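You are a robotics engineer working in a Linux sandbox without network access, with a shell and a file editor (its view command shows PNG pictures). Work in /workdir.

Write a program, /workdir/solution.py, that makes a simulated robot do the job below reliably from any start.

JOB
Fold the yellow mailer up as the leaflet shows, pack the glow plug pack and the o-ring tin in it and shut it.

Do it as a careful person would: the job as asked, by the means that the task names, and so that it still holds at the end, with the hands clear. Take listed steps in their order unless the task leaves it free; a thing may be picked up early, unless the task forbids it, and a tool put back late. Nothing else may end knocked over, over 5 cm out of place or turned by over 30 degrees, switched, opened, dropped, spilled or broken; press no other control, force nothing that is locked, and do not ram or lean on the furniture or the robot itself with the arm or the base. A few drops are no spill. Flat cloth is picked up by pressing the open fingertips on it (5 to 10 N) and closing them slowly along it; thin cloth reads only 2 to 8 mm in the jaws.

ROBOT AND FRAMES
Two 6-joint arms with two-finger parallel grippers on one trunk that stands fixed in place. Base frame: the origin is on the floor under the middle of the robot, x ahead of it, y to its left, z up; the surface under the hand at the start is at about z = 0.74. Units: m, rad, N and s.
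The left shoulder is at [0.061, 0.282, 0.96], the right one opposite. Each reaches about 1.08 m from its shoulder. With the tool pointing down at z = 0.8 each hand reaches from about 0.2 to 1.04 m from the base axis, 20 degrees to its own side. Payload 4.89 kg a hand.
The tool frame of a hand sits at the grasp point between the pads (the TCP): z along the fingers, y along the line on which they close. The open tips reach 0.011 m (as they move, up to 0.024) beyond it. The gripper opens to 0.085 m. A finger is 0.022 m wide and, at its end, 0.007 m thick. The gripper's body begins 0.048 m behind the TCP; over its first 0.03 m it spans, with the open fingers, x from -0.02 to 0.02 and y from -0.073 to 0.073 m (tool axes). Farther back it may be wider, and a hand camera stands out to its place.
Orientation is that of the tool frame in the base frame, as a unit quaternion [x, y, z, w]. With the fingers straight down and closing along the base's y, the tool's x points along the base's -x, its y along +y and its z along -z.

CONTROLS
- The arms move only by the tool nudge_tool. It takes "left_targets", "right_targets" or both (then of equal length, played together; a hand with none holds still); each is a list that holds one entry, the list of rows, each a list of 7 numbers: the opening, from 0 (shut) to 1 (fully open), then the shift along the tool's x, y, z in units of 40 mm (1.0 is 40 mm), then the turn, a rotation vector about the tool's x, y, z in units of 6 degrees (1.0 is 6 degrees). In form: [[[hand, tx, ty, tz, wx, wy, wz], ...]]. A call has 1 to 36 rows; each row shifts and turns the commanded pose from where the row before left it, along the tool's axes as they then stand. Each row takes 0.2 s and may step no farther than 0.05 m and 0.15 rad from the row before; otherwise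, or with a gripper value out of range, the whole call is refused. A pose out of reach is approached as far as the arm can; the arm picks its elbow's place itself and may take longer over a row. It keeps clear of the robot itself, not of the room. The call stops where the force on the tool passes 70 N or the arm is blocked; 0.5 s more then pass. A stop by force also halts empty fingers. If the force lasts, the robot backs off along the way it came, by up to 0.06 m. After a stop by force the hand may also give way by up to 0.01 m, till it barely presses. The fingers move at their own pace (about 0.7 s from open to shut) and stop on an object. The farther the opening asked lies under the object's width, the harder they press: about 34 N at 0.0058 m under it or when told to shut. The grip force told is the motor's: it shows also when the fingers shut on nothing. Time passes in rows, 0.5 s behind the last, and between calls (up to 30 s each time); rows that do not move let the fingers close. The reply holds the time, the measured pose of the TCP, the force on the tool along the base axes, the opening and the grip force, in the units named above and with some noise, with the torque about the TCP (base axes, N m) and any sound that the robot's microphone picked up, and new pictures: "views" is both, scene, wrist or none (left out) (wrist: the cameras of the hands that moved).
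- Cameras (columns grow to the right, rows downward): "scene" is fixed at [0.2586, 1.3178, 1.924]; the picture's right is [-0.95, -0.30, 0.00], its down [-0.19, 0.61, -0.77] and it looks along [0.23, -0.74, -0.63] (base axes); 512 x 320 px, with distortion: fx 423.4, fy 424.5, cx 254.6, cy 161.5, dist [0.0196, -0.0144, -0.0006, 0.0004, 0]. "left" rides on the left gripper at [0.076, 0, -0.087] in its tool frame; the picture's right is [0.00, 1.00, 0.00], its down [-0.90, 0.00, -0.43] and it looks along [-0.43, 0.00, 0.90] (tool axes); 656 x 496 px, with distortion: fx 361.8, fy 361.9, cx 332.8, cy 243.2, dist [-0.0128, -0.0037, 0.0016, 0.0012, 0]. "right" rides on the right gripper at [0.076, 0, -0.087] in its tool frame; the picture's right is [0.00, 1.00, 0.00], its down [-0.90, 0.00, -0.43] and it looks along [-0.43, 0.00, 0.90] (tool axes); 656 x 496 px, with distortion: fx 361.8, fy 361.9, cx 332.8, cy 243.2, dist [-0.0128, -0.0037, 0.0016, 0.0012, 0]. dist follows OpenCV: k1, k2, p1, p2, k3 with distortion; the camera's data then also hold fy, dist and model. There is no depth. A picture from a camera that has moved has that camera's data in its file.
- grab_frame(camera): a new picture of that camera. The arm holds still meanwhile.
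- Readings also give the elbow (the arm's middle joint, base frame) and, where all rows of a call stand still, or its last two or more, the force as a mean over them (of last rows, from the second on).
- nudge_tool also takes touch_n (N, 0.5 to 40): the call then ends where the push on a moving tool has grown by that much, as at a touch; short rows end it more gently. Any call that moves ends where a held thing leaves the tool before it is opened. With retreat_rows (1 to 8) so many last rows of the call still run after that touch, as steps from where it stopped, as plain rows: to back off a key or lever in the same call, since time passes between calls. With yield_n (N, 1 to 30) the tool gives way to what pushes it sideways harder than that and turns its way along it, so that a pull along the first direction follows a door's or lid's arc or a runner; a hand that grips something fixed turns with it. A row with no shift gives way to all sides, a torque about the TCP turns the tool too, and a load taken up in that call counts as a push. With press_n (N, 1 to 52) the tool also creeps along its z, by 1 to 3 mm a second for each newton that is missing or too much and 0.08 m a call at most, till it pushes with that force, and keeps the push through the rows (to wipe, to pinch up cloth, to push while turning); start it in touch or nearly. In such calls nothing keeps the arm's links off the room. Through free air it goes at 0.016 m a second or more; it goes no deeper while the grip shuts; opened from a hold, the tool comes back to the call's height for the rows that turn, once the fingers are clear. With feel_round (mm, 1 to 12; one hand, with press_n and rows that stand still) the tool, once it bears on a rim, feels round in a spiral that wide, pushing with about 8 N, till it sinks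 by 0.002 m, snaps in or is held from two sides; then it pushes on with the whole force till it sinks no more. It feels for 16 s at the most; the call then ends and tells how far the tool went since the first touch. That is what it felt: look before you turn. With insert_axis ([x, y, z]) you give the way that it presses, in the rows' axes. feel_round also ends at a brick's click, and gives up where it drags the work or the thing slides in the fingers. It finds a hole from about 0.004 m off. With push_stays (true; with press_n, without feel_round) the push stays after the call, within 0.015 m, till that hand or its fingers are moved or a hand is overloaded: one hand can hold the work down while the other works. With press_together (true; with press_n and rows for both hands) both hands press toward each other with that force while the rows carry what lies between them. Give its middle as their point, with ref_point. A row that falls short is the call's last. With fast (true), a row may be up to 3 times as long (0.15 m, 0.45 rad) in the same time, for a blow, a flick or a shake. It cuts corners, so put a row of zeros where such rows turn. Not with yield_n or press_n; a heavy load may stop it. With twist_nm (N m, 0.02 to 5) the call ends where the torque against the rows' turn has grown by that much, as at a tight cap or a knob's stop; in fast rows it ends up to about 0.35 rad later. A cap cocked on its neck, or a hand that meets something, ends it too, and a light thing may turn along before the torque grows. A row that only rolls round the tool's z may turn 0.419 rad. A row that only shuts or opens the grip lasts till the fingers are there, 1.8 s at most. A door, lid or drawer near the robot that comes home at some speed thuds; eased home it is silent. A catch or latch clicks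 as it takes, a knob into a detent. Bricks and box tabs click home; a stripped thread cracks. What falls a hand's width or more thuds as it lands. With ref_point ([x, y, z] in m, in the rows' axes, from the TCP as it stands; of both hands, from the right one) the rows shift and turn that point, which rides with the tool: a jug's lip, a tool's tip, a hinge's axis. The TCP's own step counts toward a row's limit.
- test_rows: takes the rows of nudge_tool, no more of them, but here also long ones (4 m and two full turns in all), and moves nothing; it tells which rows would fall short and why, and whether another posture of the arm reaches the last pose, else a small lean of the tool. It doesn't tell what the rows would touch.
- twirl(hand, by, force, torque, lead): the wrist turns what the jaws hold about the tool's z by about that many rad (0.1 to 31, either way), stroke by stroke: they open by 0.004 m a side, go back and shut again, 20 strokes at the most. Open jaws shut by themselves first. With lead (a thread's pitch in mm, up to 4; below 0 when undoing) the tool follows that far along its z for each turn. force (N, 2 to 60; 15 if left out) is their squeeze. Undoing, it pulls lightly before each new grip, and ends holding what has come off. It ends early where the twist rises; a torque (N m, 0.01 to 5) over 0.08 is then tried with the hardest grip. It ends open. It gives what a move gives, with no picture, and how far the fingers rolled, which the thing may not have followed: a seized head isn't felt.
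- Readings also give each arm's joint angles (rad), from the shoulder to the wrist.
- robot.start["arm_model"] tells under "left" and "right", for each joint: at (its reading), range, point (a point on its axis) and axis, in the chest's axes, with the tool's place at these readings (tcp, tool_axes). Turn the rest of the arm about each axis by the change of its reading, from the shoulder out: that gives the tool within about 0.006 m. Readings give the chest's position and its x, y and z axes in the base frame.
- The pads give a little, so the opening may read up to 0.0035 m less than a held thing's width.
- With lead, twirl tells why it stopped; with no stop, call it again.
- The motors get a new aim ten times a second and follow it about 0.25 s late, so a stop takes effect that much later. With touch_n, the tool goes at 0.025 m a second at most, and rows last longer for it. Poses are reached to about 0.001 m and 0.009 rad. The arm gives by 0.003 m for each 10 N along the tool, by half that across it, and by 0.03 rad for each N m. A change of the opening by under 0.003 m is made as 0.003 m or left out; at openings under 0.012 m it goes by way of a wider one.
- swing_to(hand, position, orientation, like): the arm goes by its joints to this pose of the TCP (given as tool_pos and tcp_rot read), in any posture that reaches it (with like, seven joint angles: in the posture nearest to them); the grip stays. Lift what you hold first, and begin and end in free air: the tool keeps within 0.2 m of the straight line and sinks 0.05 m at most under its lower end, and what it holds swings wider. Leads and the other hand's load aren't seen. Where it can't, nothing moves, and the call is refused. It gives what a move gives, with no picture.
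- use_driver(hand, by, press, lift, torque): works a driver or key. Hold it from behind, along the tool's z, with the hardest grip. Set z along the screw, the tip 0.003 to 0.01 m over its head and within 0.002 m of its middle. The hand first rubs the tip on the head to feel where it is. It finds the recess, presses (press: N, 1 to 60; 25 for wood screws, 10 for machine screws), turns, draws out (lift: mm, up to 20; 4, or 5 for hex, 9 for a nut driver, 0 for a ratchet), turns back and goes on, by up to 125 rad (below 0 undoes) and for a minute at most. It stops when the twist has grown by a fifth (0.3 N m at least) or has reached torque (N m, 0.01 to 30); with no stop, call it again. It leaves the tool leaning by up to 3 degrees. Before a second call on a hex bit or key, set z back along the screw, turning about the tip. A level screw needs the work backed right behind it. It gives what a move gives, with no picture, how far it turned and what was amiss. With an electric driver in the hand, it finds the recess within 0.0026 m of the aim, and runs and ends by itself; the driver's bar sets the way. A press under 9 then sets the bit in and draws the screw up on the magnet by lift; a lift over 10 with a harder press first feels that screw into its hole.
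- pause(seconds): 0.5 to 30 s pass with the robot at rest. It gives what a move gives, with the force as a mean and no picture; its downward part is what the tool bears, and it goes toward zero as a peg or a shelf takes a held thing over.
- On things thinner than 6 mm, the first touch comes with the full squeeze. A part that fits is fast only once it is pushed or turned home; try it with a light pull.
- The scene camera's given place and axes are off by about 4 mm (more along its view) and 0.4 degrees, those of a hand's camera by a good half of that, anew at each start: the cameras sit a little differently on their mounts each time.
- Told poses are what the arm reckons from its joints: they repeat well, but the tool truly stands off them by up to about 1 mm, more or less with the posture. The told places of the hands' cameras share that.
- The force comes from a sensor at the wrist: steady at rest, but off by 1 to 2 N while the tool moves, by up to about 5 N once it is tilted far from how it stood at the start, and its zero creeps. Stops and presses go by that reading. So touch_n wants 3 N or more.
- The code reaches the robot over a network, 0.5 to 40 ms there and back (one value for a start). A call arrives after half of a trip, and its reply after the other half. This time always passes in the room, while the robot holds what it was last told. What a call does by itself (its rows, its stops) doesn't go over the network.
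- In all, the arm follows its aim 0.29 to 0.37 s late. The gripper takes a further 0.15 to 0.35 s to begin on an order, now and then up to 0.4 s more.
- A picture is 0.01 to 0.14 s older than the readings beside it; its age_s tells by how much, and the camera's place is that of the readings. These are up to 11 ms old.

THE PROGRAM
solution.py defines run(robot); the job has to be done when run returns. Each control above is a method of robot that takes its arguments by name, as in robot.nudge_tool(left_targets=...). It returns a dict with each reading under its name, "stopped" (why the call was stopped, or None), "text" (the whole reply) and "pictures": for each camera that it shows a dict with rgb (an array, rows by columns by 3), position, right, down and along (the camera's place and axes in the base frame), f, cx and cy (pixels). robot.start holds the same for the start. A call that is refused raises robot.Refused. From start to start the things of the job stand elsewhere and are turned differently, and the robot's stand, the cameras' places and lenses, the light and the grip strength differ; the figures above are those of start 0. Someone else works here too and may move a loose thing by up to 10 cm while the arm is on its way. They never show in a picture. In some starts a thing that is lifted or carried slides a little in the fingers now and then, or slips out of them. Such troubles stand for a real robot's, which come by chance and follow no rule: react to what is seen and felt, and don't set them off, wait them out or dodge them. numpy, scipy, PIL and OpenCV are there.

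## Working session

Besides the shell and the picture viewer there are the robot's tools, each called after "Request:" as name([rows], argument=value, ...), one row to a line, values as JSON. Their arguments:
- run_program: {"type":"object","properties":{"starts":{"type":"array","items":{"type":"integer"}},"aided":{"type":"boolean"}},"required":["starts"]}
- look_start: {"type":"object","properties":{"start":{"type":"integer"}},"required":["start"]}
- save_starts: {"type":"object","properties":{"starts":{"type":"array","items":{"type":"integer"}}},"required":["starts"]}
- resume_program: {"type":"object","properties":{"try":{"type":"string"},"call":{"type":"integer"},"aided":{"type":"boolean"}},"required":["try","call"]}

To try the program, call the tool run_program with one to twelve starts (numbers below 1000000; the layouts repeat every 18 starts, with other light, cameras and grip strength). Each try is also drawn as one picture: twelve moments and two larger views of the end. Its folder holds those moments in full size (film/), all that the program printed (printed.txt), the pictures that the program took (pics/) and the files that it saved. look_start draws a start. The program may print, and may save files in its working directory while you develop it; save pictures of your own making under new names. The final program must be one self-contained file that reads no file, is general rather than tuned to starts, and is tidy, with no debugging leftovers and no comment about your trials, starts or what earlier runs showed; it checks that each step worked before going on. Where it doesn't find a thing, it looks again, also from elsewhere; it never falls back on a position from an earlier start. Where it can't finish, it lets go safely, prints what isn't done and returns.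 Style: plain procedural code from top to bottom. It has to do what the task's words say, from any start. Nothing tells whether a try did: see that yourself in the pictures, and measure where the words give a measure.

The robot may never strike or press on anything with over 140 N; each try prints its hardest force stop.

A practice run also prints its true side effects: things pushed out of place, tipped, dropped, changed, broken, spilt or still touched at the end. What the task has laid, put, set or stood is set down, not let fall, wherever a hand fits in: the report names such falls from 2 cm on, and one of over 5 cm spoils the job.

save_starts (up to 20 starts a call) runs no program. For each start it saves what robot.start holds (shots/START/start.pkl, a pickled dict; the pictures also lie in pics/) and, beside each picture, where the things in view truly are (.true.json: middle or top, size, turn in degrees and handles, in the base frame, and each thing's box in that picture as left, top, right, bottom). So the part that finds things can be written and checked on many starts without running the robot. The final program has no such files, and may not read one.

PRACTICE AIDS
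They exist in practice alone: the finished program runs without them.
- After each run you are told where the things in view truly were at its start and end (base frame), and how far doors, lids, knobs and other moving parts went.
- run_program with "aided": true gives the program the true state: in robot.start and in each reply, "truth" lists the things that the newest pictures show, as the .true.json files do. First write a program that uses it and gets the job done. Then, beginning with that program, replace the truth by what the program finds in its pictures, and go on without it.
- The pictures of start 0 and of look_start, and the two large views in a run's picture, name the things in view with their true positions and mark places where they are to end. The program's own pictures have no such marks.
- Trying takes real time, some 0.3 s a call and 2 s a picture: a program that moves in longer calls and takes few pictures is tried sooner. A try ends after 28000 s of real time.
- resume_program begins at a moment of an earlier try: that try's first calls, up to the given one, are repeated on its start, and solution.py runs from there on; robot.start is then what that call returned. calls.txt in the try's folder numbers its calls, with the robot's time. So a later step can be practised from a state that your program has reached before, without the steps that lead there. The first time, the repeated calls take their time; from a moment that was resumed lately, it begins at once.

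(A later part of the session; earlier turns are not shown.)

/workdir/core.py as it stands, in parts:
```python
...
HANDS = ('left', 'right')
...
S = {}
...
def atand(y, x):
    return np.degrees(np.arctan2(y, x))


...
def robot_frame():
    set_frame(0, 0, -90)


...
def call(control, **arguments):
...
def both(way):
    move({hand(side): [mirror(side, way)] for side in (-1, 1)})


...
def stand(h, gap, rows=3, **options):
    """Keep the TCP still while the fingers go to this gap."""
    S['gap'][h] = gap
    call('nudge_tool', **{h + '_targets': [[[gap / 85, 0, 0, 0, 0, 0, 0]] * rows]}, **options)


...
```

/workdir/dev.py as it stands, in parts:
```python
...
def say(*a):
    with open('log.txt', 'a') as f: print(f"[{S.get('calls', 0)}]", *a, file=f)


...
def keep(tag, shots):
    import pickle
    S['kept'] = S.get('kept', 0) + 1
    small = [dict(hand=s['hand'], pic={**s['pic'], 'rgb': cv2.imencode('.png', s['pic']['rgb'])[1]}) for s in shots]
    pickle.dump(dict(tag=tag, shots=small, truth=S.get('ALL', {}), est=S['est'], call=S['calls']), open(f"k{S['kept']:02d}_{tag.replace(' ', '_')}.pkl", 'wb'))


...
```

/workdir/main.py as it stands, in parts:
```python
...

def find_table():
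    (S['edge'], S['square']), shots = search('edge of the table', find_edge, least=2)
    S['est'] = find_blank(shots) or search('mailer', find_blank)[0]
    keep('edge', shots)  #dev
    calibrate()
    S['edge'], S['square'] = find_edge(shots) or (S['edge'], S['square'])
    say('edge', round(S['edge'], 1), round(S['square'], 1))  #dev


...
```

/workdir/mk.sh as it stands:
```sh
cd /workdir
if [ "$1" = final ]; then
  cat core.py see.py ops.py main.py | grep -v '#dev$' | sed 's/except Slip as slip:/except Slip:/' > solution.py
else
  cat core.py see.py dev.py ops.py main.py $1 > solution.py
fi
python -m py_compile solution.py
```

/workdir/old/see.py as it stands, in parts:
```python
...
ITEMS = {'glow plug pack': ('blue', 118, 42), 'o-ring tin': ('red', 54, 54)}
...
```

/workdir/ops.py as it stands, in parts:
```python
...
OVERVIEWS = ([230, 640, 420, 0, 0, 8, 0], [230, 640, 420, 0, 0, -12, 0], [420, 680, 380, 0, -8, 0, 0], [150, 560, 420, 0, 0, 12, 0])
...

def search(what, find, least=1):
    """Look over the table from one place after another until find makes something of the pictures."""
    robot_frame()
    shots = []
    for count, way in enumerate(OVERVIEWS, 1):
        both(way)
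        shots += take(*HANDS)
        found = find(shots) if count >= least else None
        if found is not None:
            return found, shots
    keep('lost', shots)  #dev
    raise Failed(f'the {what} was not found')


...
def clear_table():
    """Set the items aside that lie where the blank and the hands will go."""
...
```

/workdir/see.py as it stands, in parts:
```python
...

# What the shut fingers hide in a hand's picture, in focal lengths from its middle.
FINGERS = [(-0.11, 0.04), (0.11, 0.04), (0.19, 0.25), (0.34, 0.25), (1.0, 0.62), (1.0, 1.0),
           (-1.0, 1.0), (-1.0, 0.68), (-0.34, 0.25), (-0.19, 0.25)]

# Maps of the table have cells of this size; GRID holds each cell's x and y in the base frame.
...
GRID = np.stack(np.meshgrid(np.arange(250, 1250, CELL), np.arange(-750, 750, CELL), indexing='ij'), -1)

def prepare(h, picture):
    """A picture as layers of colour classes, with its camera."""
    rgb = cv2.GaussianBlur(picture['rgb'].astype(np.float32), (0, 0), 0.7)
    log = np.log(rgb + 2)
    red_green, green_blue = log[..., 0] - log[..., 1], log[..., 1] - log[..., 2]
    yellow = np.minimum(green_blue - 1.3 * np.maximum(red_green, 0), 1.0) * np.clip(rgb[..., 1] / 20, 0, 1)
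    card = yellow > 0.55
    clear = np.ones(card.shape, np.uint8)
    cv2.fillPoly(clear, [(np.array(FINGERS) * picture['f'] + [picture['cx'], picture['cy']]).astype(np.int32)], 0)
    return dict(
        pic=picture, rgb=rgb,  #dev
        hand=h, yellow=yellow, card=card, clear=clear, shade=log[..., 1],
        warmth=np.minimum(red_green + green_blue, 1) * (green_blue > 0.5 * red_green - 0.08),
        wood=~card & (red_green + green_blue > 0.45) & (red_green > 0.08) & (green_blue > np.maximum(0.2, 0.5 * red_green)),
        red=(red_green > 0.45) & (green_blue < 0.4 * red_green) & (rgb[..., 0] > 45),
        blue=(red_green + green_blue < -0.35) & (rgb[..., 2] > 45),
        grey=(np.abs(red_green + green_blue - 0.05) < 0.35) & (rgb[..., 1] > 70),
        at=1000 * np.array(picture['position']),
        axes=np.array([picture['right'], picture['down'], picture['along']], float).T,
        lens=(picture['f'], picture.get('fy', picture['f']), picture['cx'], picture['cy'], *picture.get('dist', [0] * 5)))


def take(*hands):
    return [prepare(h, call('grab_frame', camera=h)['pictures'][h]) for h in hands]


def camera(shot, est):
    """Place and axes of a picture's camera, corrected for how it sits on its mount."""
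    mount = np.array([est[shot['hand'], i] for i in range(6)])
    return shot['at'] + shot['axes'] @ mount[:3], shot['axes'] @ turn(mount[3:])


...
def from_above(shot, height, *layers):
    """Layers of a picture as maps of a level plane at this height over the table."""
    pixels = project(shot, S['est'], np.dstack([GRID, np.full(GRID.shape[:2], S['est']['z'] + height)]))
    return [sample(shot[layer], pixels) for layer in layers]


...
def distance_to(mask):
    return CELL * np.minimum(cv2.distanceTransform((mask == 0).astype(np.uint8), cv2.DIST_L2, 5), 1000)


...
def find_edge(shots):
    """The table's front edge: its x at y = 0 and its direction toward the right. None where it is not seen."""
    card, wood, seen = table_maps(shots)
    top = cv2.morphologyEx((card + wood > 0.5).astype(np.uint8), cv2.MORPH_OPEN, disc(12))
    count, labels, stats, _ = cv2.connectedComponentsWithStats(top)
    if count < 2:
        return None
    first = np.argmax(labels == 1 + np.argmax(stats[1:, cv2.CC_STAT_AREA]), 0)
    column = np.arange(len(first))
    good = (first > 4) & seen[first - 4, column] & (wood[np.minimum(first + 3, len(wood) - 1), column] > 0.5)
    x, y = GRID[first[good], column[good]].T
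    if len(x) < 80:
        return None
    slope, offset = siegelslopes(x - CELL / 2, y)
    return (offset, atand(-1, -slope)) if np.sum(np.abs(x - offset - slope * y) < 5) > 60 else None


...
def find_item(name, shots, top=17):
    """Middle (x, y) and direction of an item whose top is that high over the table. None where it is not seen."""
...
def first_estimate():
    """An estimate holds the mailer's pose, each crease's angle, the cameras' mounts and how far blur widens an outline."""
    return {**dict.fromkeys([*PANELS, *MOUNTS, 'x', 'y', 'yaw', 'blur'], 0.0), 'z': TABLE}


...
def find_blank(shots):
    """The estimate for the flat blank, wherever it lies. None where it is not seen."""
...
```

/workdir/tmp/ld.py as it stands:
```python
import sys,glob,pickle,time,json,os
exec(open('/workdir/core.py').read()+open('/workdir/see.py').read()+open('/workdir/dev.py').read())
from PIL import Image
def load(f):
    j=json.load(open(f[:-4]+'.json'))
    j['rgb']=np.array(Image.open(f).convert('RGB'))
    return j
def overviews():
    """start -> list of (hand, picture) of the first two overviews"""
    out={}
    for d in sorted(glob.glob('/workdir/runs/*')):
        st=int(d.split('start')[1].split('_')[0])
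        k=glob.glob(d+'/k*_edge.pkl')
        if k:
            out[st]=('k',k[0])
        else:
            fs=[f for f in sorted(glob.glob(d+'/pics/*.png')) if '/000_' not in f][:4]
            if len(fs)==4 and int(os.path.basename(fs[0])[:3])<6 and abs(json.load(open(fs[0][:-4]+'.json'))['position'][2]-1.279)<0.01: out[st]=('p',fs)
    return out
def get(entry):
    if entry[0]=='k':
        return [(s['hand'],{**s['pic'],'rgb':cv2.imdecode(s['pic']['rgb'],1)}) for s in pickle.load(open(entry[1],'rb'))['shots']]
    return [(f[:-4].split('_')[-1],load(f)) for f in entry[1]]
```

View /workdir/tmp/m.png

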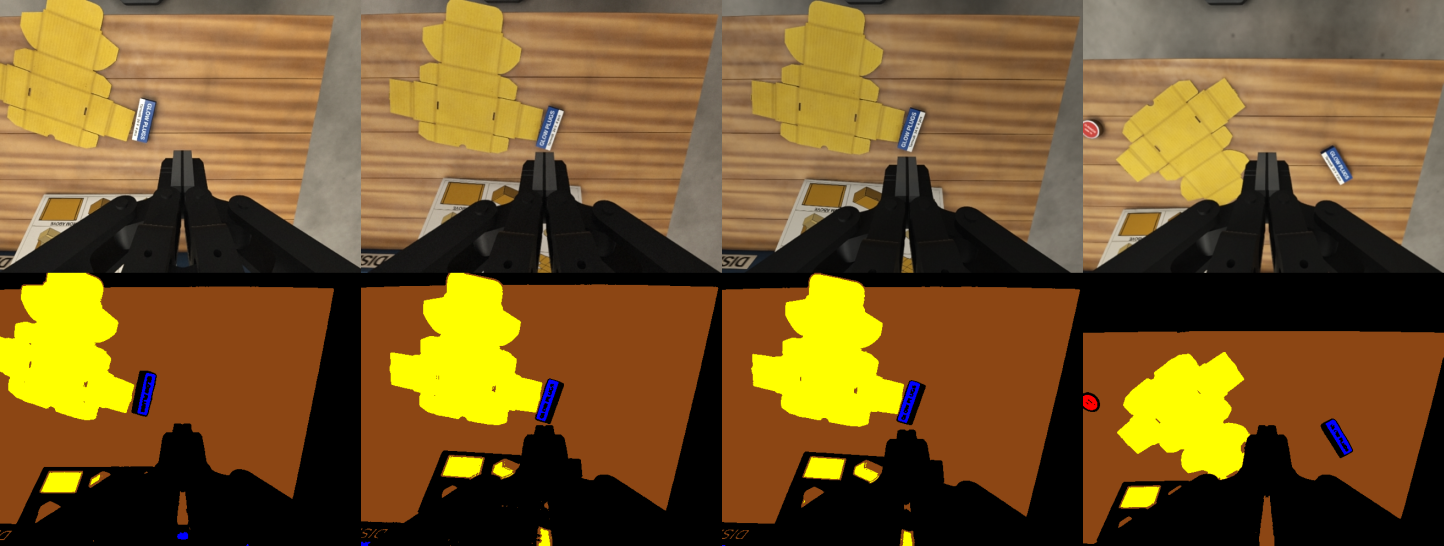

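```bash
cd /workdir && mkdir -p old/v4 && cp core.py see.py ops.py main.py dev.py old/v4/ && python - <<'EOF'
s=open('see.py').read()
s=s.replace('''# What the shut fingers hide in a hand's picture, in focal lengths from its middle.
FINGERS = [(-0.11, 0.04), (0.11, 0.04), (0.19, 0.25), (0.34, 0.25), (1.0, 0.62), (1.0, 1.0),
           (-1.0, 1.0), (-1.0, 0.68), (-0.34, 0.25), (-0.19, 0.25)]
''','''# What the shut fingers hide in a hand's picture, and a patch of their pads, in focal lengths from its middle.
FINGERS = [(-0.11, 0.04), (0.11, 0.04), (0.19, 0.25), (0.34, 0.25), (1.0, 0.62), (1.0, 1.0),
           (-1.0, 1.0), (-1.0, 0.68), (-0.34, 0.25), (-0.19, 0.25)]
PADS = [(-0.04, 0.14), (0.04, 0.26)]
PAD_TINT = np.array([1.01, 1.0, 0.95])
''')
s=s.replace('''def prepare(h, picture):
    """A picture as layers of colour classes, with its camera."""
    rgb = cv2.GaussianBlur(picture['rgb'].astype(np.float32), (0, 0), 0.7)
''','''def to_pixels(picture, points):
    return (np.array(points) * picture['f'] + [picture['cx'], picture['cy']]).astype(np.int32)


def colour_gains(picture):
    """The gains that take a camera's colour cast away, judged by the grey pads of its shut fingers."""
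    (left, top), (right, bottom) = to_pixels(picture, PADS)
    pads = 2 + np.median(cv2.blur(picture['rgb'][top:bottom, left:right].astype(np.float32), (3, 3)), (0, 1))
    return np.clip(PAD_TINT * pads[1] / pads, 0.7, 1.4).astype(np.float32)


def prepare(h, picture):
    """A picture as layers of colour classes, with its camera."""
    rgb = cv2.GaussianBlur(picture['rgb'].astype(np.float32), (0, 0), 0.7) * S['gains'][h]
''')
s=s.replace('''[(np.array(FINGERS) * picture['f'] + [picture['cx'], picture['cy']]).astype(np.int32)]''','''[to_pixels(picture, FINGERS)]''')
s=s.replace('''def take(*hands):
    return [prepare(h, call('grab_frame', camera=h)['pictures'][h]) for h in hands]
''','''def grab(h):
    return call('grab_frame', camera=h)['pictures'][h]


def take(*hands):
    return [prepare(h, grab(h)) for h in hands]
''')
open('see.py','w').write(s)
o=open('ops.py').read()
o=o.replace('''def search(what, find, least=1):
''','''def balance_colours():
    robot_frame()
    both(OVERVIEWS[0])
    for h in HANDS:
        stand(h, 0)
    S['gains'] = {h: colour_gains(grab(h)) for h in HANDS}
    say('gains', *[np.round(100 * g) for g in S['gains'].values()])  #dev


def search(what, find, least=1):
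''')
open('ops.py','w').write(o)
m=open('main.py').read()
m=m.replace('''        find_table()
        clear_table()''','''        balance_colours()
        find_table()
        clear_table()''')
open('main.py','w').write(m)
d=open('dev.py').read()
d=d.replace("est=S['est'], call=S['calls'])","est=S['est'], call=S['calls'], gains=S.get('gains'))")
open('dev.py','w').write(d)
EOF
cat > tmp/c6.py <<'EOF'
exec(open('/workdir/tmp/ld.py').read())
np.set_printoptions(precision=2,linewidth=200)
S['est']=first_estimate()
one={h:np.ones(3,np.float32) for h in HANDS}
rows=[]
for st,e in overviews().items():
    P=get(e); res=[]
    for wb in (0,1):
        S['gains']={h:colour_gains(p) for h,p in P[:2]} if wb else one
        shots=[prepare(h,p) for h,p in P[:4]]
        res.append(find_edge(shots))
    edge=res[1][0]
    fl=[];wd=[]
    for s in shots[:2]:
        log=np.log(s['rgb']+2); s['sum']=log[...,0]-log[...,2]
        su,cl,ca=from_above(s,0,'sum','clear','card')
        ok=(cl>0.9)&(distance_to(ca>0.3)>10)&(np.abs(GRID[...,1])<450)
        d=GRID[...,0]-edge
        fl.append(np.percentile(su[ok&(d<-8)&(d>-50)],[50,98])); wd.append(np.percentile(su[ok&(d>8)&(d<50)],[2,50]))
    rows.append([st,np.nan if res[0] is None else res[0][0],*res[1],*np.max(fl,0),*np.min(wd,0)])
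R=np.array(rows)
print(len(R),'edge diff',np.nanmax(np.abs(R[:,1]-R[:,2])))
print('min',R.min(0)); print('max',R.max(0))
for c,sl in ((5,slice(-4,None)),(6,slice(0,6))):
    for r in R[np.argsort(R[:,c])][sl]: print(r)
print(R[R[:,0]==146])
EOF
python tmp/c6.py
```

```text
48 edge diff 2.5
min [  0.      nan 446.23 -90.46   0.12   0.17   0.42   0.54]
max [900001.         nan    598.75    -89.52      0.21      0.28      0.6       0.68]
[ 30.   451.25 450.52 -90.19   0.19   0.26   0.51   0.61]
[ 52.   448.75 448.75 -90.     0.21   0.26   0.54   0.65]
[141.   453.32 453.58 -90.46   0.18   0.26   0.5    0.61]
[ 49.   446.19 446.23 -89.72   0.2    0.28   0.58   0.67]
[  5.   552.16 553.23 -89.52   0.12   0.17   0.42   0.54]
[ 29.   504.8  504.95 -90.33   0.15   0.19   0.45   0.62]
[ 47.   503.75 503.75 -90.     0.16   0.21   0.48   0.65]
[136.   598.57 598.47 -90.25   0.17   0.21   0.48   0.58]
[128.   498.75 498.75 -90.     0.16   0.21   0.49   0.6 ]
[150.   501.25 501.25 -90.     0.2    0.24   0.49   0.61]
[[146.      nan 498.75 -90.     0.16   0.21   0.51   0.63]]
```

```bash
cd /workdir && python - <<'EOF'
s=open('see.py').read()
s=s.replace("wood=~card & (red_green + green_blue > 0.45) & (red_green > 0.08) & (green_blue > np.maximum(0.2, 0.5 * red_green)),","wood=~card & (red_green + green_blue > 0.38) & (red_green > 0.06) & (green_blue > np.maximum(0.18, 0.5 * red_green)),")
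open('see.py','w').write(s)
EOF
cat > tmp/c7.py <<'EOF'
exec(open('/workdir/tmp/ld.py').read())
np.set_printoptions(precision=1,linewidth=200)
one={h:np.ones(3,np.float32) for h in HANDS}
def pics(d): return [(s['hand'],{**s['pic'],'rgb':cv2.imdecode(s['pic']['rgb'],1)}) for s in d['shots']]
def mod(p,k): return {**p,'rgb':np.clip(p['rgb']*np.array(k),0,255).astype(np.uint8)}
from collections import defaultdict
res=defaultdict(list); seen=set()
cases={'old':(0,[1,1,1]),'wb':(1,[1,1,1]),'bright':(1,[1.3,1.3,1.3]),'dark':(1,[.6,.6,.6]),'blue':(1,[.8,1,1.15]),'red':(1,[1.2,1,.85])}
for k in sorted(glob.glob('/workdir/runs/*/k*_edge.pkl'))[::-1]:
    dr=os.path.dirname(k); st=dr.split('start')[1]
    if st in seen: continue
    d0=pickle.load(open(k,'rb'))
    if not d0['truth']: continue
    seen.add(st); P0=pics(d0)
    for f in sorted(glob.glob(dr+'/k*table.pkl')[:1]+glob.glob(dr+'/k*item.pkl')[:4]+glob.glob(dr+'/k*inside.pkl')[:2]):
        d=pickle.load(open(f,'rb')); P=pics(d); S['est']=d['est']; S['lost']=None
        names=[n for n in ITEMS if n in d['truth']]
        if 'table' not in f:
            at=np.array(P[-1][1]['position'][:2])
            names=[min(names,key=lambda n: np.linalg.norm(np.array(d['truth'][n]['centre'][:2])-at)-2*d['truth'][n]['centre'][2])]
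            P=P[-1:]
        for case,(wb,kk) in cases.items():
            S['gains']={h:colour_gains(mod(p,kk)) for h,p in P0[:2]} if wb else one
            shots=[prepare(h,mod(p,kk)) for h,p in P]
            for n in names:
                c=1000*np.array(d['truth'][n]['centre']); top=17 if 'inside' not in f else (37 if c[2]>760 else 20)
                r=find_item(n,shots,top)
                res[case,f.split('_')[-1][:-4]].append((999 if r is None else np.linalg.norm(r[:2]-c[:2]),f[14:],n[:4]))
print(len(seen))
for key in sorted(res):
    e=np.array([r[0] for r in res[key]]); print(key,len(e),'med %.1f'%np.median(e),'>5:',(e>5).sum(),'none',(e==999).sum(),[(round(a),b,c) for a,b,c in sorted(res[key])[-2:] if a>5])
EOF
time python tmp/c7.py; python tmp/c6.py | head -1
```

```text
24
('blue', 'inside') 38 med 2.4 >5: 4 none 2 [(999, '032_start0/k16_inside.pkl', 'glow'), (999, '032_start9/k18_inside.pkl', 'glow')]
('blue', 'item') 88 med 0.9 >5: 2 none 0 [(10, '032_start1/k23_item.pkl', 'glow'), (14, '055_start120/k19_item.pkl', 'o-ri')]
('blue', 'table') 48 med 1.3 >5: 6 none 0 [(6, '049_start103/k06_table.pkl', 'glow'), (6, '045_start48/k06_table.pkl', 'glow')]
('bright', 'inside') 38 med 2.0 >5: 4 none 2 [(999, '032_start0/k16_inside.pkl', 'glow'), (999, '032_start9/k18_inside.pkl', 'glow')]
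('bright', 'item') 88 med 1.0 >5: 2 none 0 [(10, '032_start1/k23_item.pkl', 'glow'), (14, '055_start120/k19_item.pkl', 'o-ri')]
('bright', 'table') 48 med 1.3 >5: 5 none 0 [(6, '049_start103/k06_table.pkl', 'glow'), (6, '032_start5/k06_table.pkl', 'glow')]
('dark', 'inside') 38 med 1.7 >5: 4 none 2 [(999, '032_start0/k16_inside.pkl', 'glow'), (999, '032_start9/k18_inside.pkl', 'glow')]
('dark', 'item') 88 med 1.0 >5: 2 none 0 [(10, '032_start1/k23_item.pkl', 'glow'), (14, '055_start120/k19_item.pkl', 'o-ri')]
('dark', 'table') 48 med 1.3 >5: 7 none 0 [(6, '049_start103/k06_table.pkl', 'glow'), (6, '045_start48/k06_table.pkl', 'glow')]
('old', 'inside') 38 med 2.0 >5: 4 none 2 [(999, '032_start0/k16_inside.pkl', 'glow'), (999, '032_start9/k18_inside.pkl', 'glow')]
('old', 'item') 88 med 1.0 >5: 2 none 0 [(10, '032_start1/k23_item.pkl', 'glow'), (14, '055_start120/k19_item.pkl', 'o-ri')]
('old', 'table') 48 med 1.4 >5: 7 none 0 [(6, '041_start30/k06_table.pkl', 'glow'), (7, '030_start2/k03_table.pkl', 'glow')]
('red', 'inside') 38 med 1.9 >5: 4 none 2 [(999, '032_start0/k16_inside.pkl', 'glow'), (999, '032_start9/k18_inside.pkl', 'glow')]
('red', 'item') 88 med 1.0 >5: 2 none 0 [(10, '032_start1/k23_item.pkl', 'glow'), (14, '055_start120/k19_item.pkl', 'o-ri')]
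('red', 'table') 48 med 1.5 >5: 5 none 0 [(6, '045_start48/k06_table.pkl', 'glow'), (6, '049_start103/k06_table.pkl', 'glow')]
('wb', 'inside') 38 med 2.2 >5: 4 none 2 [(999, '032_start0/k16_inside.pkl', 'glow'), (999, '032_start9/k18_inside.pkl', 'glow')]
('wb', 'item') 88 med 1.0 >5: 2 none 0 [(10, '032_start1/k23_item.pkl', 'glow'), (14, '055_start120/k19_item.pkl', 'o-ri')]
('wb', 'table') 48 med 1.2 >5: 6 none 0 [(6, '049_start103/k06_table.pkl', 'glow'), (6, '045_start48/k06_table.pkl', 'glow')]
48 edge diff 434.1071428571429
real	0m49.659s
user	0m49.970s
sys	0m5.339s
```

```bash
cd /workdir && cat >> tmp/c6.py <<'EOF'
print(R[np.abs(R[:,1]-R[:,2])>2.6])
EOF
python tmp/c6.py | sed -n '2,3p;14,20p'
```

```text
min [  0.   443.75 443.75 -90.48   0.12   0.17   0.42   0.54]
max [900001.      932.86    597.67    -89.6       0.21      0.28      0.6       0.68]
[[146.   932.86 498.75 -90.     0.16   0.21   0.51   0.63]]
[[146.   932.86 498.75 -90.     0.16   0.21   0.51   0.63]]
```

```bash
cd /workdir && python - <<'EOF'
s=open('see.py').read()
s=s.replace("""    return (offset, atand(-1, -slope)) if np.sum(np.abs(x - offset - slope * y) < 5) > 60 else None
""","""    on_line = np.sum(np.abs(x - offset - slope * y) < 5)
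    in_front = wood[GRID[..., 0] < offset + slope * GRID[..., 1] - 15].sum() / wood.sum()
    S['dbg'] = on_line, in_front  #dev
    return (offset, atand(-1, -slope)) if on_line > 60 and in_front < 0.08 else None
""")
open('see.py','w').write(s)
EOF
cat > tmp/c8.py <<'EOF'
exec(open('/workdir/tmp/ld.py').read())
np.set_printoptions(precision=3,linewidth=200)
S['est']=first_estimate()
def mod(p,k): return {**p,'rgb':np.clip(p['rgb']*np.array(k),0,255).astype(np.uint8)}
cases={'wb':[1,1,1],'bright':[1.4]*3,'dark':[.6]*3,'blue':[.8,1,1.15],'red':[1.2,1,.85],'green':[.87,1,.87]}
R={c:[] for c in cases}
for st,e in overviews().items():
    P=get(e)
    for c,k in cases.items():
        S['gains']={h:colour_gains(mod(p,k)) for h,p in P[:2]}
        shots=[prepare(h,mod(p,k)) for h,p in P[:4]]
        r=find_edge(shots); b=find_blank(shots) if c in('wb','bright') else None
        R[c].append([st,*(r or (0,0)),*S['dbg'],*([b['x'],b['y'],b['yaw']] if b else [0,0,0])])
ref=np.array(R['wb'])
for c in cases:
    r=np.array(R[c]); print(c,'diff',np.abs(r-ref)[:,1:3].max(0),'on line min',r[:,3].min(),'front max',r[:,4].max(), np.abs(r-ref)[:,5:].max(0) if c=='bright' else '', r[r[:,1]==0][:,0])
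print((ref[:,5]==0).sum())
EOF
time python tmp/c8.py
```

```text
wb diff [0. 0.] on line min 427.0 front max 0.000504554423969239  []
bright diff [2.5   0.551] on line min 279.0 front max 0.0004761757736559957 [1.123 0.918 0.343] []
dark diff [2.5   0.011] on line min 427.0 front max 0.0005129275959916413  []
blue diff [2.5  0.01] on line min 427.0 front max 0.0005080339615233243  []
red diff [2.5  0.01] on line min 427.0 front max 0.0005109640769660473  []
green diff [0.125 0.011] on line min 427.0 front max 0.0004951058654114604  []
0
real	0m53.018s
user	0m53.455s
sys	0m2.951s
```

```bash
cd /workdir && sed -n 338,680p ops.py
```

```text
            return
        try:
            if abs(off) < 30:
                drag((x, 0, est['yaw'] + off))
            else:
                drag(turning_place(est['yaw']), turning_place(est['yaw'] + np.clip(off, -70, 70)))
        except Slip as slip:
            say('slip', slip)  #dev
            withdraw()
        if est['back'] < 20:
            S['est'], _ = search('mailer', find_blank)
            compare('dragged')  #dev
        else:
            est.update(x=x, y=0, yaw=S['square'])
            look('back')
    raise Failed('the blank could not be brought to the edge of the table')


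# ---------------------------------------------------------------- the front and back walls

def on_wall(end, x, angle, roll, lean_x, lean_y):
    """Fingertips on the outer face of the front (end -1) or back (+1) wall, which is raised by that angle."""
    normal = np.array([0, -end * sind(angle), cosd(angle)])
    point = np.array([x, end * (51.4 + 50 * cosd(angle)), 1.4 + 50 * sind(angle)])
    return touching(point - 1.4 * normal, normal, roll, lean_x, lean_y)


def set_crease(end, way):
    """Push a wall on past upright until its ears meet the flat side walls, and let the crease set."""
    for angle in np.arange(132, 156, 2.5):
        go('right', way(angle), way(angle))
        if force('right') @ [0, end * sind(angle), -cosd(angle)] > 6:
            break
    call('pause', seconds=6)
    show(f'crease {angle}', 'right')  #dev


def raise_back_wall():
    def under_flap(angle):
        return np.array([45, 51.4 + 185 * cosd(angle), 185 * sind(angle), 0, 58, 0, 0])

    def way(angle):
        return on_wall(1, 15, angle, 90, np.interp(angle, [80, 115], [28, 10]), np.interp(angle, [75, 95, 130], [36, 33, 5]))

    def behind_lid(x, angle, radius, lean_x, lean_y):
        return moved(on_wall(1, x, angle, 90, lean_x, lean_y), (radius - 50) * np.array([0, cosd(angle), sind(angle)]))

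    flat = S['est']['back'] < 20
    if flat:
        position_blank(9)
    first = 7 if flat else min(S['est']['back'] - 13, 60)
    go('right', moved(under_flap(first), (110, 0, 80)), moved(under_flap(first), (70, 0, 0)))
    if flat:
        # Pressing the overhanging front wall down rocks the lid's end up, so that a finger gets under it.
        go('left', [-30, -95, 60, -90, 0, 0, 0], [-30, -95, 6, -90, 0, 0, 0])
        shift('left', (0, 1, -16), step=3)
    go('right', under_flap(first), step=15)
    if flat:
        shift('left', (0, -1, 16), step=3)
    press_on('left', (-35, -22, 3), -40, -28, -46, 30, approach=40)
    go('right', *[under_flap(angle) for angle in np.linspace(first + 3, 100, 16)])
    go('right', behind_lid(35, 100, 185, 15, 30), behind_lid(25, 97, 120, 15, 32), way(95), step=15)
    go('right', way(105), way(115), way(125), step=6)
    set_crease(1, way)
    go('right', *[way(angle) for angle in (120, 105, 95, 85, 70)], step=6)
    go('right', [70, 100, 45, 90, 28, 32, 0], [170, 105, 60, 90, 25, 20, 0], [220, 100, 120, 90, 0, 0, 0], step=20)
    lift_off('left')
    go('left', [-80, -80, 110, -30, -30, -15, 0])
    S['est']['back'] = 78


def raise_front_wall():
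    def way(angle):
        return on_wall(-1, 25, angle, np.interp(angle, [70, 125], [20, 0]), 20, np.interp(angle, [60, 120], [-30, -5]))

    if S['est']['front'] < 20:
        position_blank(14)
    go('right', [220, -100, 120, 0, 10, 0, 0], [25, -150, 40, 20, 20, -30, 0], [25, -130, -25, 20, 20, -30, 0])
    press_on('left', (-35, 15, 3), -10, -35, -8, 35, approach=70)
    go('right', [25, -100, -12, 20, 20, -30, 0], *[way(angle) for angle in range(20, 131, 10)], step=6)
    set_crease(-1, way)
    go('right', *[way(angle) for angle in (115, 100, 85, 70, 60)], step=8)
    go('right', [25, -120, 100, 0, 10, 0, 0], [200, -100, 110, 0, 30, 0, 0])
    lift_off('left')
    go('left', [-60, -10, 110, -10, -30, -8, 0])
    S['est']['front'] = 82


# ---------------------------------------------------------------- ears and wings

def swing_in(side, crease, sweep):
    """Fold an ear or wing about a point on its upright crease, far enough past square that it springs back to square.

    The sweep lists its angles with the finger's distance from the crease.
    """
    def way(angle, radius):
        normal = np.array([-sind(angle), -end * cosd(angle), 0])
        point = crease + radius * np.array([cosd(angle), -end * sind(angle), 0])
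        return mirror(side, touching(point - 1.4 * normal, normal, 0, 50, 0))

    end, z = np.sign(crease[1]), crease[2]
    h, path = hand(side), [way(*stage) for stage in sweep]
    behind = moved(path[0], (0, end * 24, 0))
    go(h, moved(behind, (side * 70, 0, 45)), behind)
    go(h, *path, step=6)
    call('pause', seconds=5.5)
    show('swung', h)  #dev
    go(h, *path[-2:3:-1], step=8)
    go(h, mirror(side, [125, end * 21, z + 16, 0, 50, 0, 0]), mirror(side, [185, end * 21, z + 50, 0, 50, 0, 0]))


def fold_ears(side):
    def on_front(y, z, gap):
        return mirror(side, [-42 - 0.36 * (z - 22), y, z, -90, -20, 0, gap])

    holder = hand(-side)
    pinch(holder, on_front(-55, 85, 45), on_front(-55, 22, 45), on_front(-51.4, 22, 0), 2.8)
    shift(holder, (0, 0, -1.5))
    # The front wall is held upright, while the back wall leans out. An ear that stands out over the side wall would jam it.
    for name, y in ((('back ear', side), 51.7 + 26 * cosd(S['est']['back'])), (('front ear', side), -51.7)):
        if S['est'][name] < EAR_FOLDED:
            swing_in(side, (80, y, 26), ((0, 36), (20, 36), (40, 36), (60, 36), (80, 36), (105, 28), (120, 32), (135, 37), (148, 38)))
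            S['est'][name] = 83
    go(holder, on_front(-51.4, 22, 0), *[on_front(-54, 22, 45)] * 5)
    go(holder, on_front(-54, 110, 45))


def on_flap(side, angle, gap, up=0):
    """The pose of this side's hand on the tuck flap, which is bent forward by that angle while the lid stands upright."""
    axes = turn([angle, 0, 0]) @ turn([0, side * 20, 0]) @ attitude(side * 90, 0, 0)
    tip = np.array([0, 52, 160]) + turn([angle, 0, 0]) @ [side * 0.36 * up, 0, 12 + up]
    return S['origin'] + S['axes'] @ (tip - axes[:, 2] * finger_reach(gap)), S['axes'] @ axes, gap


def grip_flap(side):
    angle = max(S['est']['flap'], 0) if S['est']['flap'] > 10 else 0
    pinch(hand(side), *[to_way(*on_flap(side, angle, gap, up)) for gap, up in ((50, 65), (50, 0), (0, 0))], 2.8)
    return angle


def fold_wing(side):
    grip_flap(-side)
    swing_in(side, (72, 51.7, 132), ((0, 40), (20, 40), (40, 40), (60, 40), (80, 40), (105, 32), (120, 36), (135, 39), (150, 40)))
    let_go(hand(-side), 50, 70)
    S['est']['wing', side] = 88


# ---------------------------------------------------------------- the side walls

def astride(side, inner, outer, z, lean=-13):
    """Jaws that straddle this side's wall, with their pads at these distances from the box's middle.

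    The hand leans forward so that its body clears the upright lid and its palm stays over the middle of the wall.
    """
    return mirror(side, [(inner + outer) / 2, np.interp(lean, [-40, -13], [23, 3]), z, 0, 0, lean, outer - inner])


def grip_back_ear(side):
    """Hold the box by the back ear of this side, and stand the back wall upright with it."""
    def way(angle, up, gap, x):
        inboard = 24 + 0.36 * up
        return mirror(side, [x, 51.4 - inboard * sind(angle) + (16 + up) * cosd(angle),
                             1.4 + inboard * cosd(angle) + (16 + up) * sind(angle), 0, 0, 70 - angle, gap])

    h, angle = hand(side), S['est']['back']
    pinch(h, way(angle, 70, 34, 83), way(angle, 0, 34, 83), way(angle, 0, 0, 80), 2.8)
    go(h, *[way(upright, 0, 0, 80) for upright in np.linspace(angle, 88, 5)])
    shift(h, (0, 0, -5), step=2)


def grip_side_wall(side):
    h = hand(side)
    pinch(h, astride(side, 62, 98, 80), astride(side, 62, 98, 22), astride(side, 80, 80, 22), 9.6)
    shift(h, (0, 0, -3))


def rock(side, angle):
    """With the other side's hand, tip the box about its far bottom edge so that this side rises."""
    h = hand(-side)
    position, axes = S['told'][h]
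    pivot = S['origin'] + S['axes'] @ [-side * 83, 0, 0]
    turns = [turn(S['axes'][:, 1] * -side * angle * part) for part in np.linspace(0.2, 1, 5)]
    play({h: [(pivot + tip @ (position - pivot), tip @ axes, S['gap'][h]) for tip in turns]})


def roll_flat_wall(side):
    """Raise a flat side wall and bend its inner half over the ears, so that the open jaws come to straddle it."""
    def rising(angle):
        normal = np.array([-sind(angle), 0, cosd(angle)])
        point = np.array([83.3 + 105 * cosd(angle), -8, 1.4 + 105 * sind(angle)])
        lean_x, lean_y = np.interp(angle, [20, 90], [45, 15]), np.interp(angle, [20, 60], [0, -13])
        return mirror(side, touching(point - 1.4 * normal, normal, 0, lean_x, lean_y))

    def rolling(angle):
        normal = np.array([-cosd(angle), 0, -sind(angle)])
        point = np.array([83.3 - 6.9 * sind(angle / 2) - 38 * sind(angle), -8, 60.4 + 6.9 * cosd(angle / 2) + 38 * cosd(angle)])
        lean_x, gap = np.interp(angle, [0, 60], [15, 0]), np.interp(angle, [20, 70], [0, 55])
        return mirror(side, touching(point - 1.4 * normal, normal, 0, lean_x, -13, gap))

    h = hand(side)
    go(h, mirror(side, [240, 0, 100, 0, 45, 0, 0]), mirror(side, [240, 0, 11, 0, 45, 0, 0]))
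    rock(side, 8)
    go(h, mirror(side, [195, 0, 11, 0, 45, 0, 0]), step=10)
    rock(side, -8)
    go(h, *[rising(angle) for angle in range(15, 91, 5)], step=12)
    go(h, *[rolling(angle) for angle in range(10, 81, 10)], step=5)
    go(h, astride(side, 46, 101, 66), astride(side, 46, 101, 50), step=4)


def roll_curled_wall(side):
    """Scoop up a side wall that has sprung open again, with its curled inner half between the open jaws."""
    def scooping(angle, radius=50, lean=50, gap=85):
        x, z = 83.3 + radius * cosd(angle) + 2 * sind(angle), max(radius * sind(angle), 8)
        forward = np.interp(angle, [30, 80], [0, -13])
        return mirror(side, [x - gap / 2 * cosd(lean), 0, z + gap / 2 * sind(lean), 0, lean, forward, gap])

    h, first = hand(side), np.clip(S['est']['wall', side] - 15, 8, 45)
    go(h, moved(scooping(first, 100), (0, 0, 90)), scooping(first, 100))
    go(h, *[scooping(angle) for angle in np.linspace(first, 90, 12)], step=8)
    go(h, scooping(90, lean=35, gap=70), scooping(90, lean=15, gap=50), step=5)


def lock_side_wall(side):
    """Fold the inner half down between the jaws and press on the wall's top with the palm until the tab clicks home."""
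    def work(*stages, step):
        # The holding hand is told its pose as well, so that it keeps its load if the move is interrupted.
        move({h: [astride(side, *stage) for stage in stages], holder: [held] * len(stages)}, step=step)

    h, holder, clicks = hand(side), hand(-side), S['clicks']
    held = aim(holder)
    work((46, 87, 45, -20), (48, 86, 27, -36), (58, 85, 26, -40), (62, 85, 26, -40), step=4)
    for inner in (77, 79, 76):
        work(*[(stage, 85, 26, -40) for stage in (66, 70, inner, inner, inner, inner)], step=4)
        show('pinch', h, holder)  #dev
        for z in range(18, -16, -3):
            work((inner, 85, z, -40), step=1.5)
            if force(h)[2] > (34 if S['clicks'] > clicks else 44):
                break
        call('pause', seconds=1)
        show('pressed', h)  #dev
        if S['clicks'] > clicks:
            # Pads that cling to the card hold the palm off it, so they are eased for a last push.
            work(*[(74, 87, z, -40)] * 5, *[(74, 87, min(z, 3), -40)] * 2, step=1.5)
            show('seated', h)  #dev
            break
        work((inner, 85, where(h)[2], -40), *[(66, 85, where(h)[2], -40)] * 3, step=4)
    let_go(h, 36)


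def fold_side_wall(side):
    holder, est, clicks = hand(-side), S['est'], S['clicks']
    second = est['wall', -side] > WALL_LOCKED
    if second:
        grip_side_wall(-side)
    else:
        grip_back_ear(-side)
    if est['top', side] + est['inner', side] < 50:
        roll_flat_wall(side)
    else:
        roll_curled_wall(side)
    est.update({('wall', side): 45, ('top', side): 40, ('inner', side): 65})
    lock_side_wall(side)
    if S['clicks'] > clicks:
        est.update({'front': 89, 'back': 89.5, ('wall', side): 90, ('top', side): 88, ('inner', side): 92,
                    ('front ear', side): 90, ('back ear', side): 90})
        if second:
            # The finished box is set back from the table's edge, but kept within reach.
            back = max(min(S['edge'] + 110, 660) - est['x'], 0)
            shift(holder, S['axes'].T @ [back, 0, 0], step=10)
            est['x'] += back
    let_go(holder, 36)


# ---------------------------------------------------------------- the lid

def bend_flap():
    start = grip_flap(-1)
    hold_box(1)
    play({'left': [on_flap(-1, angle, 0) for angle in np.linspace(start, 86, 18)[1:]]})
    call('pause', seconds=5)
    show('bent', 'left', 'right')  #dev
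    play({'left': [on_flap(-1, angle, 0) for angle in range(80, 49, -5)]})
    let_go('left', 40, 70)
    lift_off('right')
    S['est']['flap'] = 48


def on_lid(lid, radius, out=1.4):
    """A point on the outer face of the lid, which has come down by that angle."""
    return np.array([0, 51.4 - radius * sind(lid) + out * cosd(lid), 60.8 + radius * cosd(lid) + out * sind(lid)])


def finger_at(which, point, lean, gap):
    """The left hand with the tip of its front (-1) or rear (+1) finger at a point.

    The farther it leans away from the robot, the more it tilts toward its own shoulder, which keeps the wrist within reach.
    """
    tilt = np.clip(1.4 * (lean - 8), 0, 35)
    axes = turn([-lean, 0, 0]) @ turn([0, -tilt, 0]) @ attitude(-90, 0, 0)
    tip = point + turn([-lean, 0, 0]) @ [0, -which * gap / 2, 9 * sind(tilt)]
    return to_way(S['origin'] + S['axes'] @ (tip - axes[:, 2] * finger_reach(gap)), S['axes'] @ axes, gap)


def shut_lid():
    """Squeeze the flap toward the lid between the open fingers, lead it in behind the front wall and press the lid home."""
    def front_finger(lid, flap, radius, gap):
        angle = lid + flap
        point = on_lid(lid, 99.2, 0) + [0, -radius * sind(angle) + 1.4 * cosd(angle), radius * cosd(angle) + 1.4 * sind(angle)]
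        return finger_at(-1, point, 32.5 - lid, gap)

    def rear_finger(lid, lean, gap):
        return finger_at(1, on_lid(lid, 65), lean, gap)

    lid, flap = max(S['est']['lid'], 0), S['est']['flap']
    if lid < 64:
        hold_box(1)
        first = front_finger(lid, flap, 44, 64)
        go('left', [-20, -10, 270, -90, -15, 0, 64], moved(first, (0, 0, 45)), moved(first, (0, 0, 10)))
        go('left', *[front_finger(lid, angle, 44, 64) for angle in np.linspace(flap, 95, 6)], step=5)
        go('left', front_finger(lid, 105, 42, 58), front_finger(lid, 112, 38, 48), *[front_finger(lid, 115, 34, 39)] * 3, step=3)
        show('squeezed', 'left', 'right')  #dev
        go('left', *[front_finger(angle, 115, 34, 39) for angle in np.linspace(lid, max(lid, 26), 6)], step=5)
        show('lid', 'left', 'right')  #dev
        # The holding hand leaves before the wing comes down past it.
        shift('right', (50, 0, 40), step=15)
        settle('right')
        go('left', *[front_finger(angle, 115, 34, 39) for angle in np.linspace(max(lid, 26), 65, 9)], step=5)
        show('lid', 'left')  #dev
        go('left', rear_finger(66, -26, 45), rear_finger(68, -18, 55), rear_finger(72, -14, 60), step=4)
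    else:
        go('left', moved(rear_finger(lid, -10, 60), (0, 0, 90)), moved(rear_finger(lid, -10, 60), (0, 0, 6)))
    go('left', *[rear_finger(angle, -10, 60) for angle in np.linspace(max(lid, 74), 93, 9)], step=4)
    call('pause', seconds=4)
    show('shut', 'left')  #dev
    shift('left', (0, 0, 90), step=15)
    S['est'].update(lid=90, flap=105)
```

```bash
cd /workdir && sed -i "/S\['dbg'\]/d" see.py && sh mk.sh final && cp solution.py final_v5.py && diff final_v4.py final_v5.py; grep -n "say(\|show(\|keep(\|compare(\|#dev" solution.py | head
```

```text
267c267
< # What the shut fingers hide in a hand's picture, in focal lengths from its middle.
---
> # What the shut fingers hide in a hand's picture, and a patch of their pads, in focal lengths from its middle.
269a270,271
> PADS = [(-0.04, 0.14), (0.04, 0.26)]
> PAD_TINT = np.array([1.01, 1.0, 0.95])
275a278,288
> def to_pixels(picture, points):
>     return (np.array(points) * picture['f'] + [picture['cx'], picture['cy']]).astype(np.int32)
> 
> 
> def colour_gains(picture):
>     """The gains that take a camera's colour cast away, judged by the grey pads of its shut fingers."""
>     (left, top), (right, bottom) = to_pixels(picture, PADS)
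>     pads = 2 + np.median(cv2.blur(picture['rgb'][top:bottom, left:right].astype(np.float32), (3, 3)), (0, 1))
>     return np.clip(PAD_TINT * pads[1] / pads, 0.7, 1.4).astype(np.float32)
> 
> 
278c291
<     rgb = cv2.GaussianBlur(picture['rgb'].astype(np.float32), (0, 0), 0.7)
---
>     rgb = cv2.GaussianBlur(picture['rgb'].astype(np.float32), (0, 0), 0.7) * S['gains'][h]
284c297
<     cv2.fillPoly(clear, [(np.array(FINGERS) * picture['f'] + [picture['cx'], picture['cy']]).astype(np.int32)], 0)
---
>     cv2.fillPoly(clear, [to_pixels(picture, FINGERS)], 0)
288c301
<         wood=~card & (red_green + green_blue > 0.45) & (red_green > 0.08) & (green_blue > np.maximum(0.2, 0.5 * red_green)),
---
>         wood=~card & (red_green + green_blue > 0.38) & (red_green > 0.06) & (green_blue > np.maximum(0.18, 0.5 * red_green)),
296a310,313
> def grab(h):
>     return call('grab_frame', camera=h)['pictures'][h]
> 
> 
298c315
<     return [prepare(h, call('grab_frame', camera=h)['pictures'][h]) for h in hands]
---
>     return [prepare(h, grab(h)) for h in hands]
367c384,386
<     return (offset, atand(-1, -slope)) if np.sum(np.abs(x - offset - slope * y) < 5) > 60 else None
---
>     on_line = np.sum(np.abs(x - offset - slope * y) < 5)
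>     in_front = wood[GRID[..., 0] < offset + slope * GRID[..., 1] - 15].sum() / wood.sum()
>     return (offset, atand(-1, -slope)) if on_line > 60 and in_front < 0.08 else None
623a643,650
> def balance_colours():
>     robot_frame()
>     both(OVERVIEWS[0])
>     for h in HANDS:
>         stand(h, 0)
>     S['gains'] = {h: colour_gains(grab(h)) for h in HANDS}
> 
> 
1295a1323
>         balance_colours()
```

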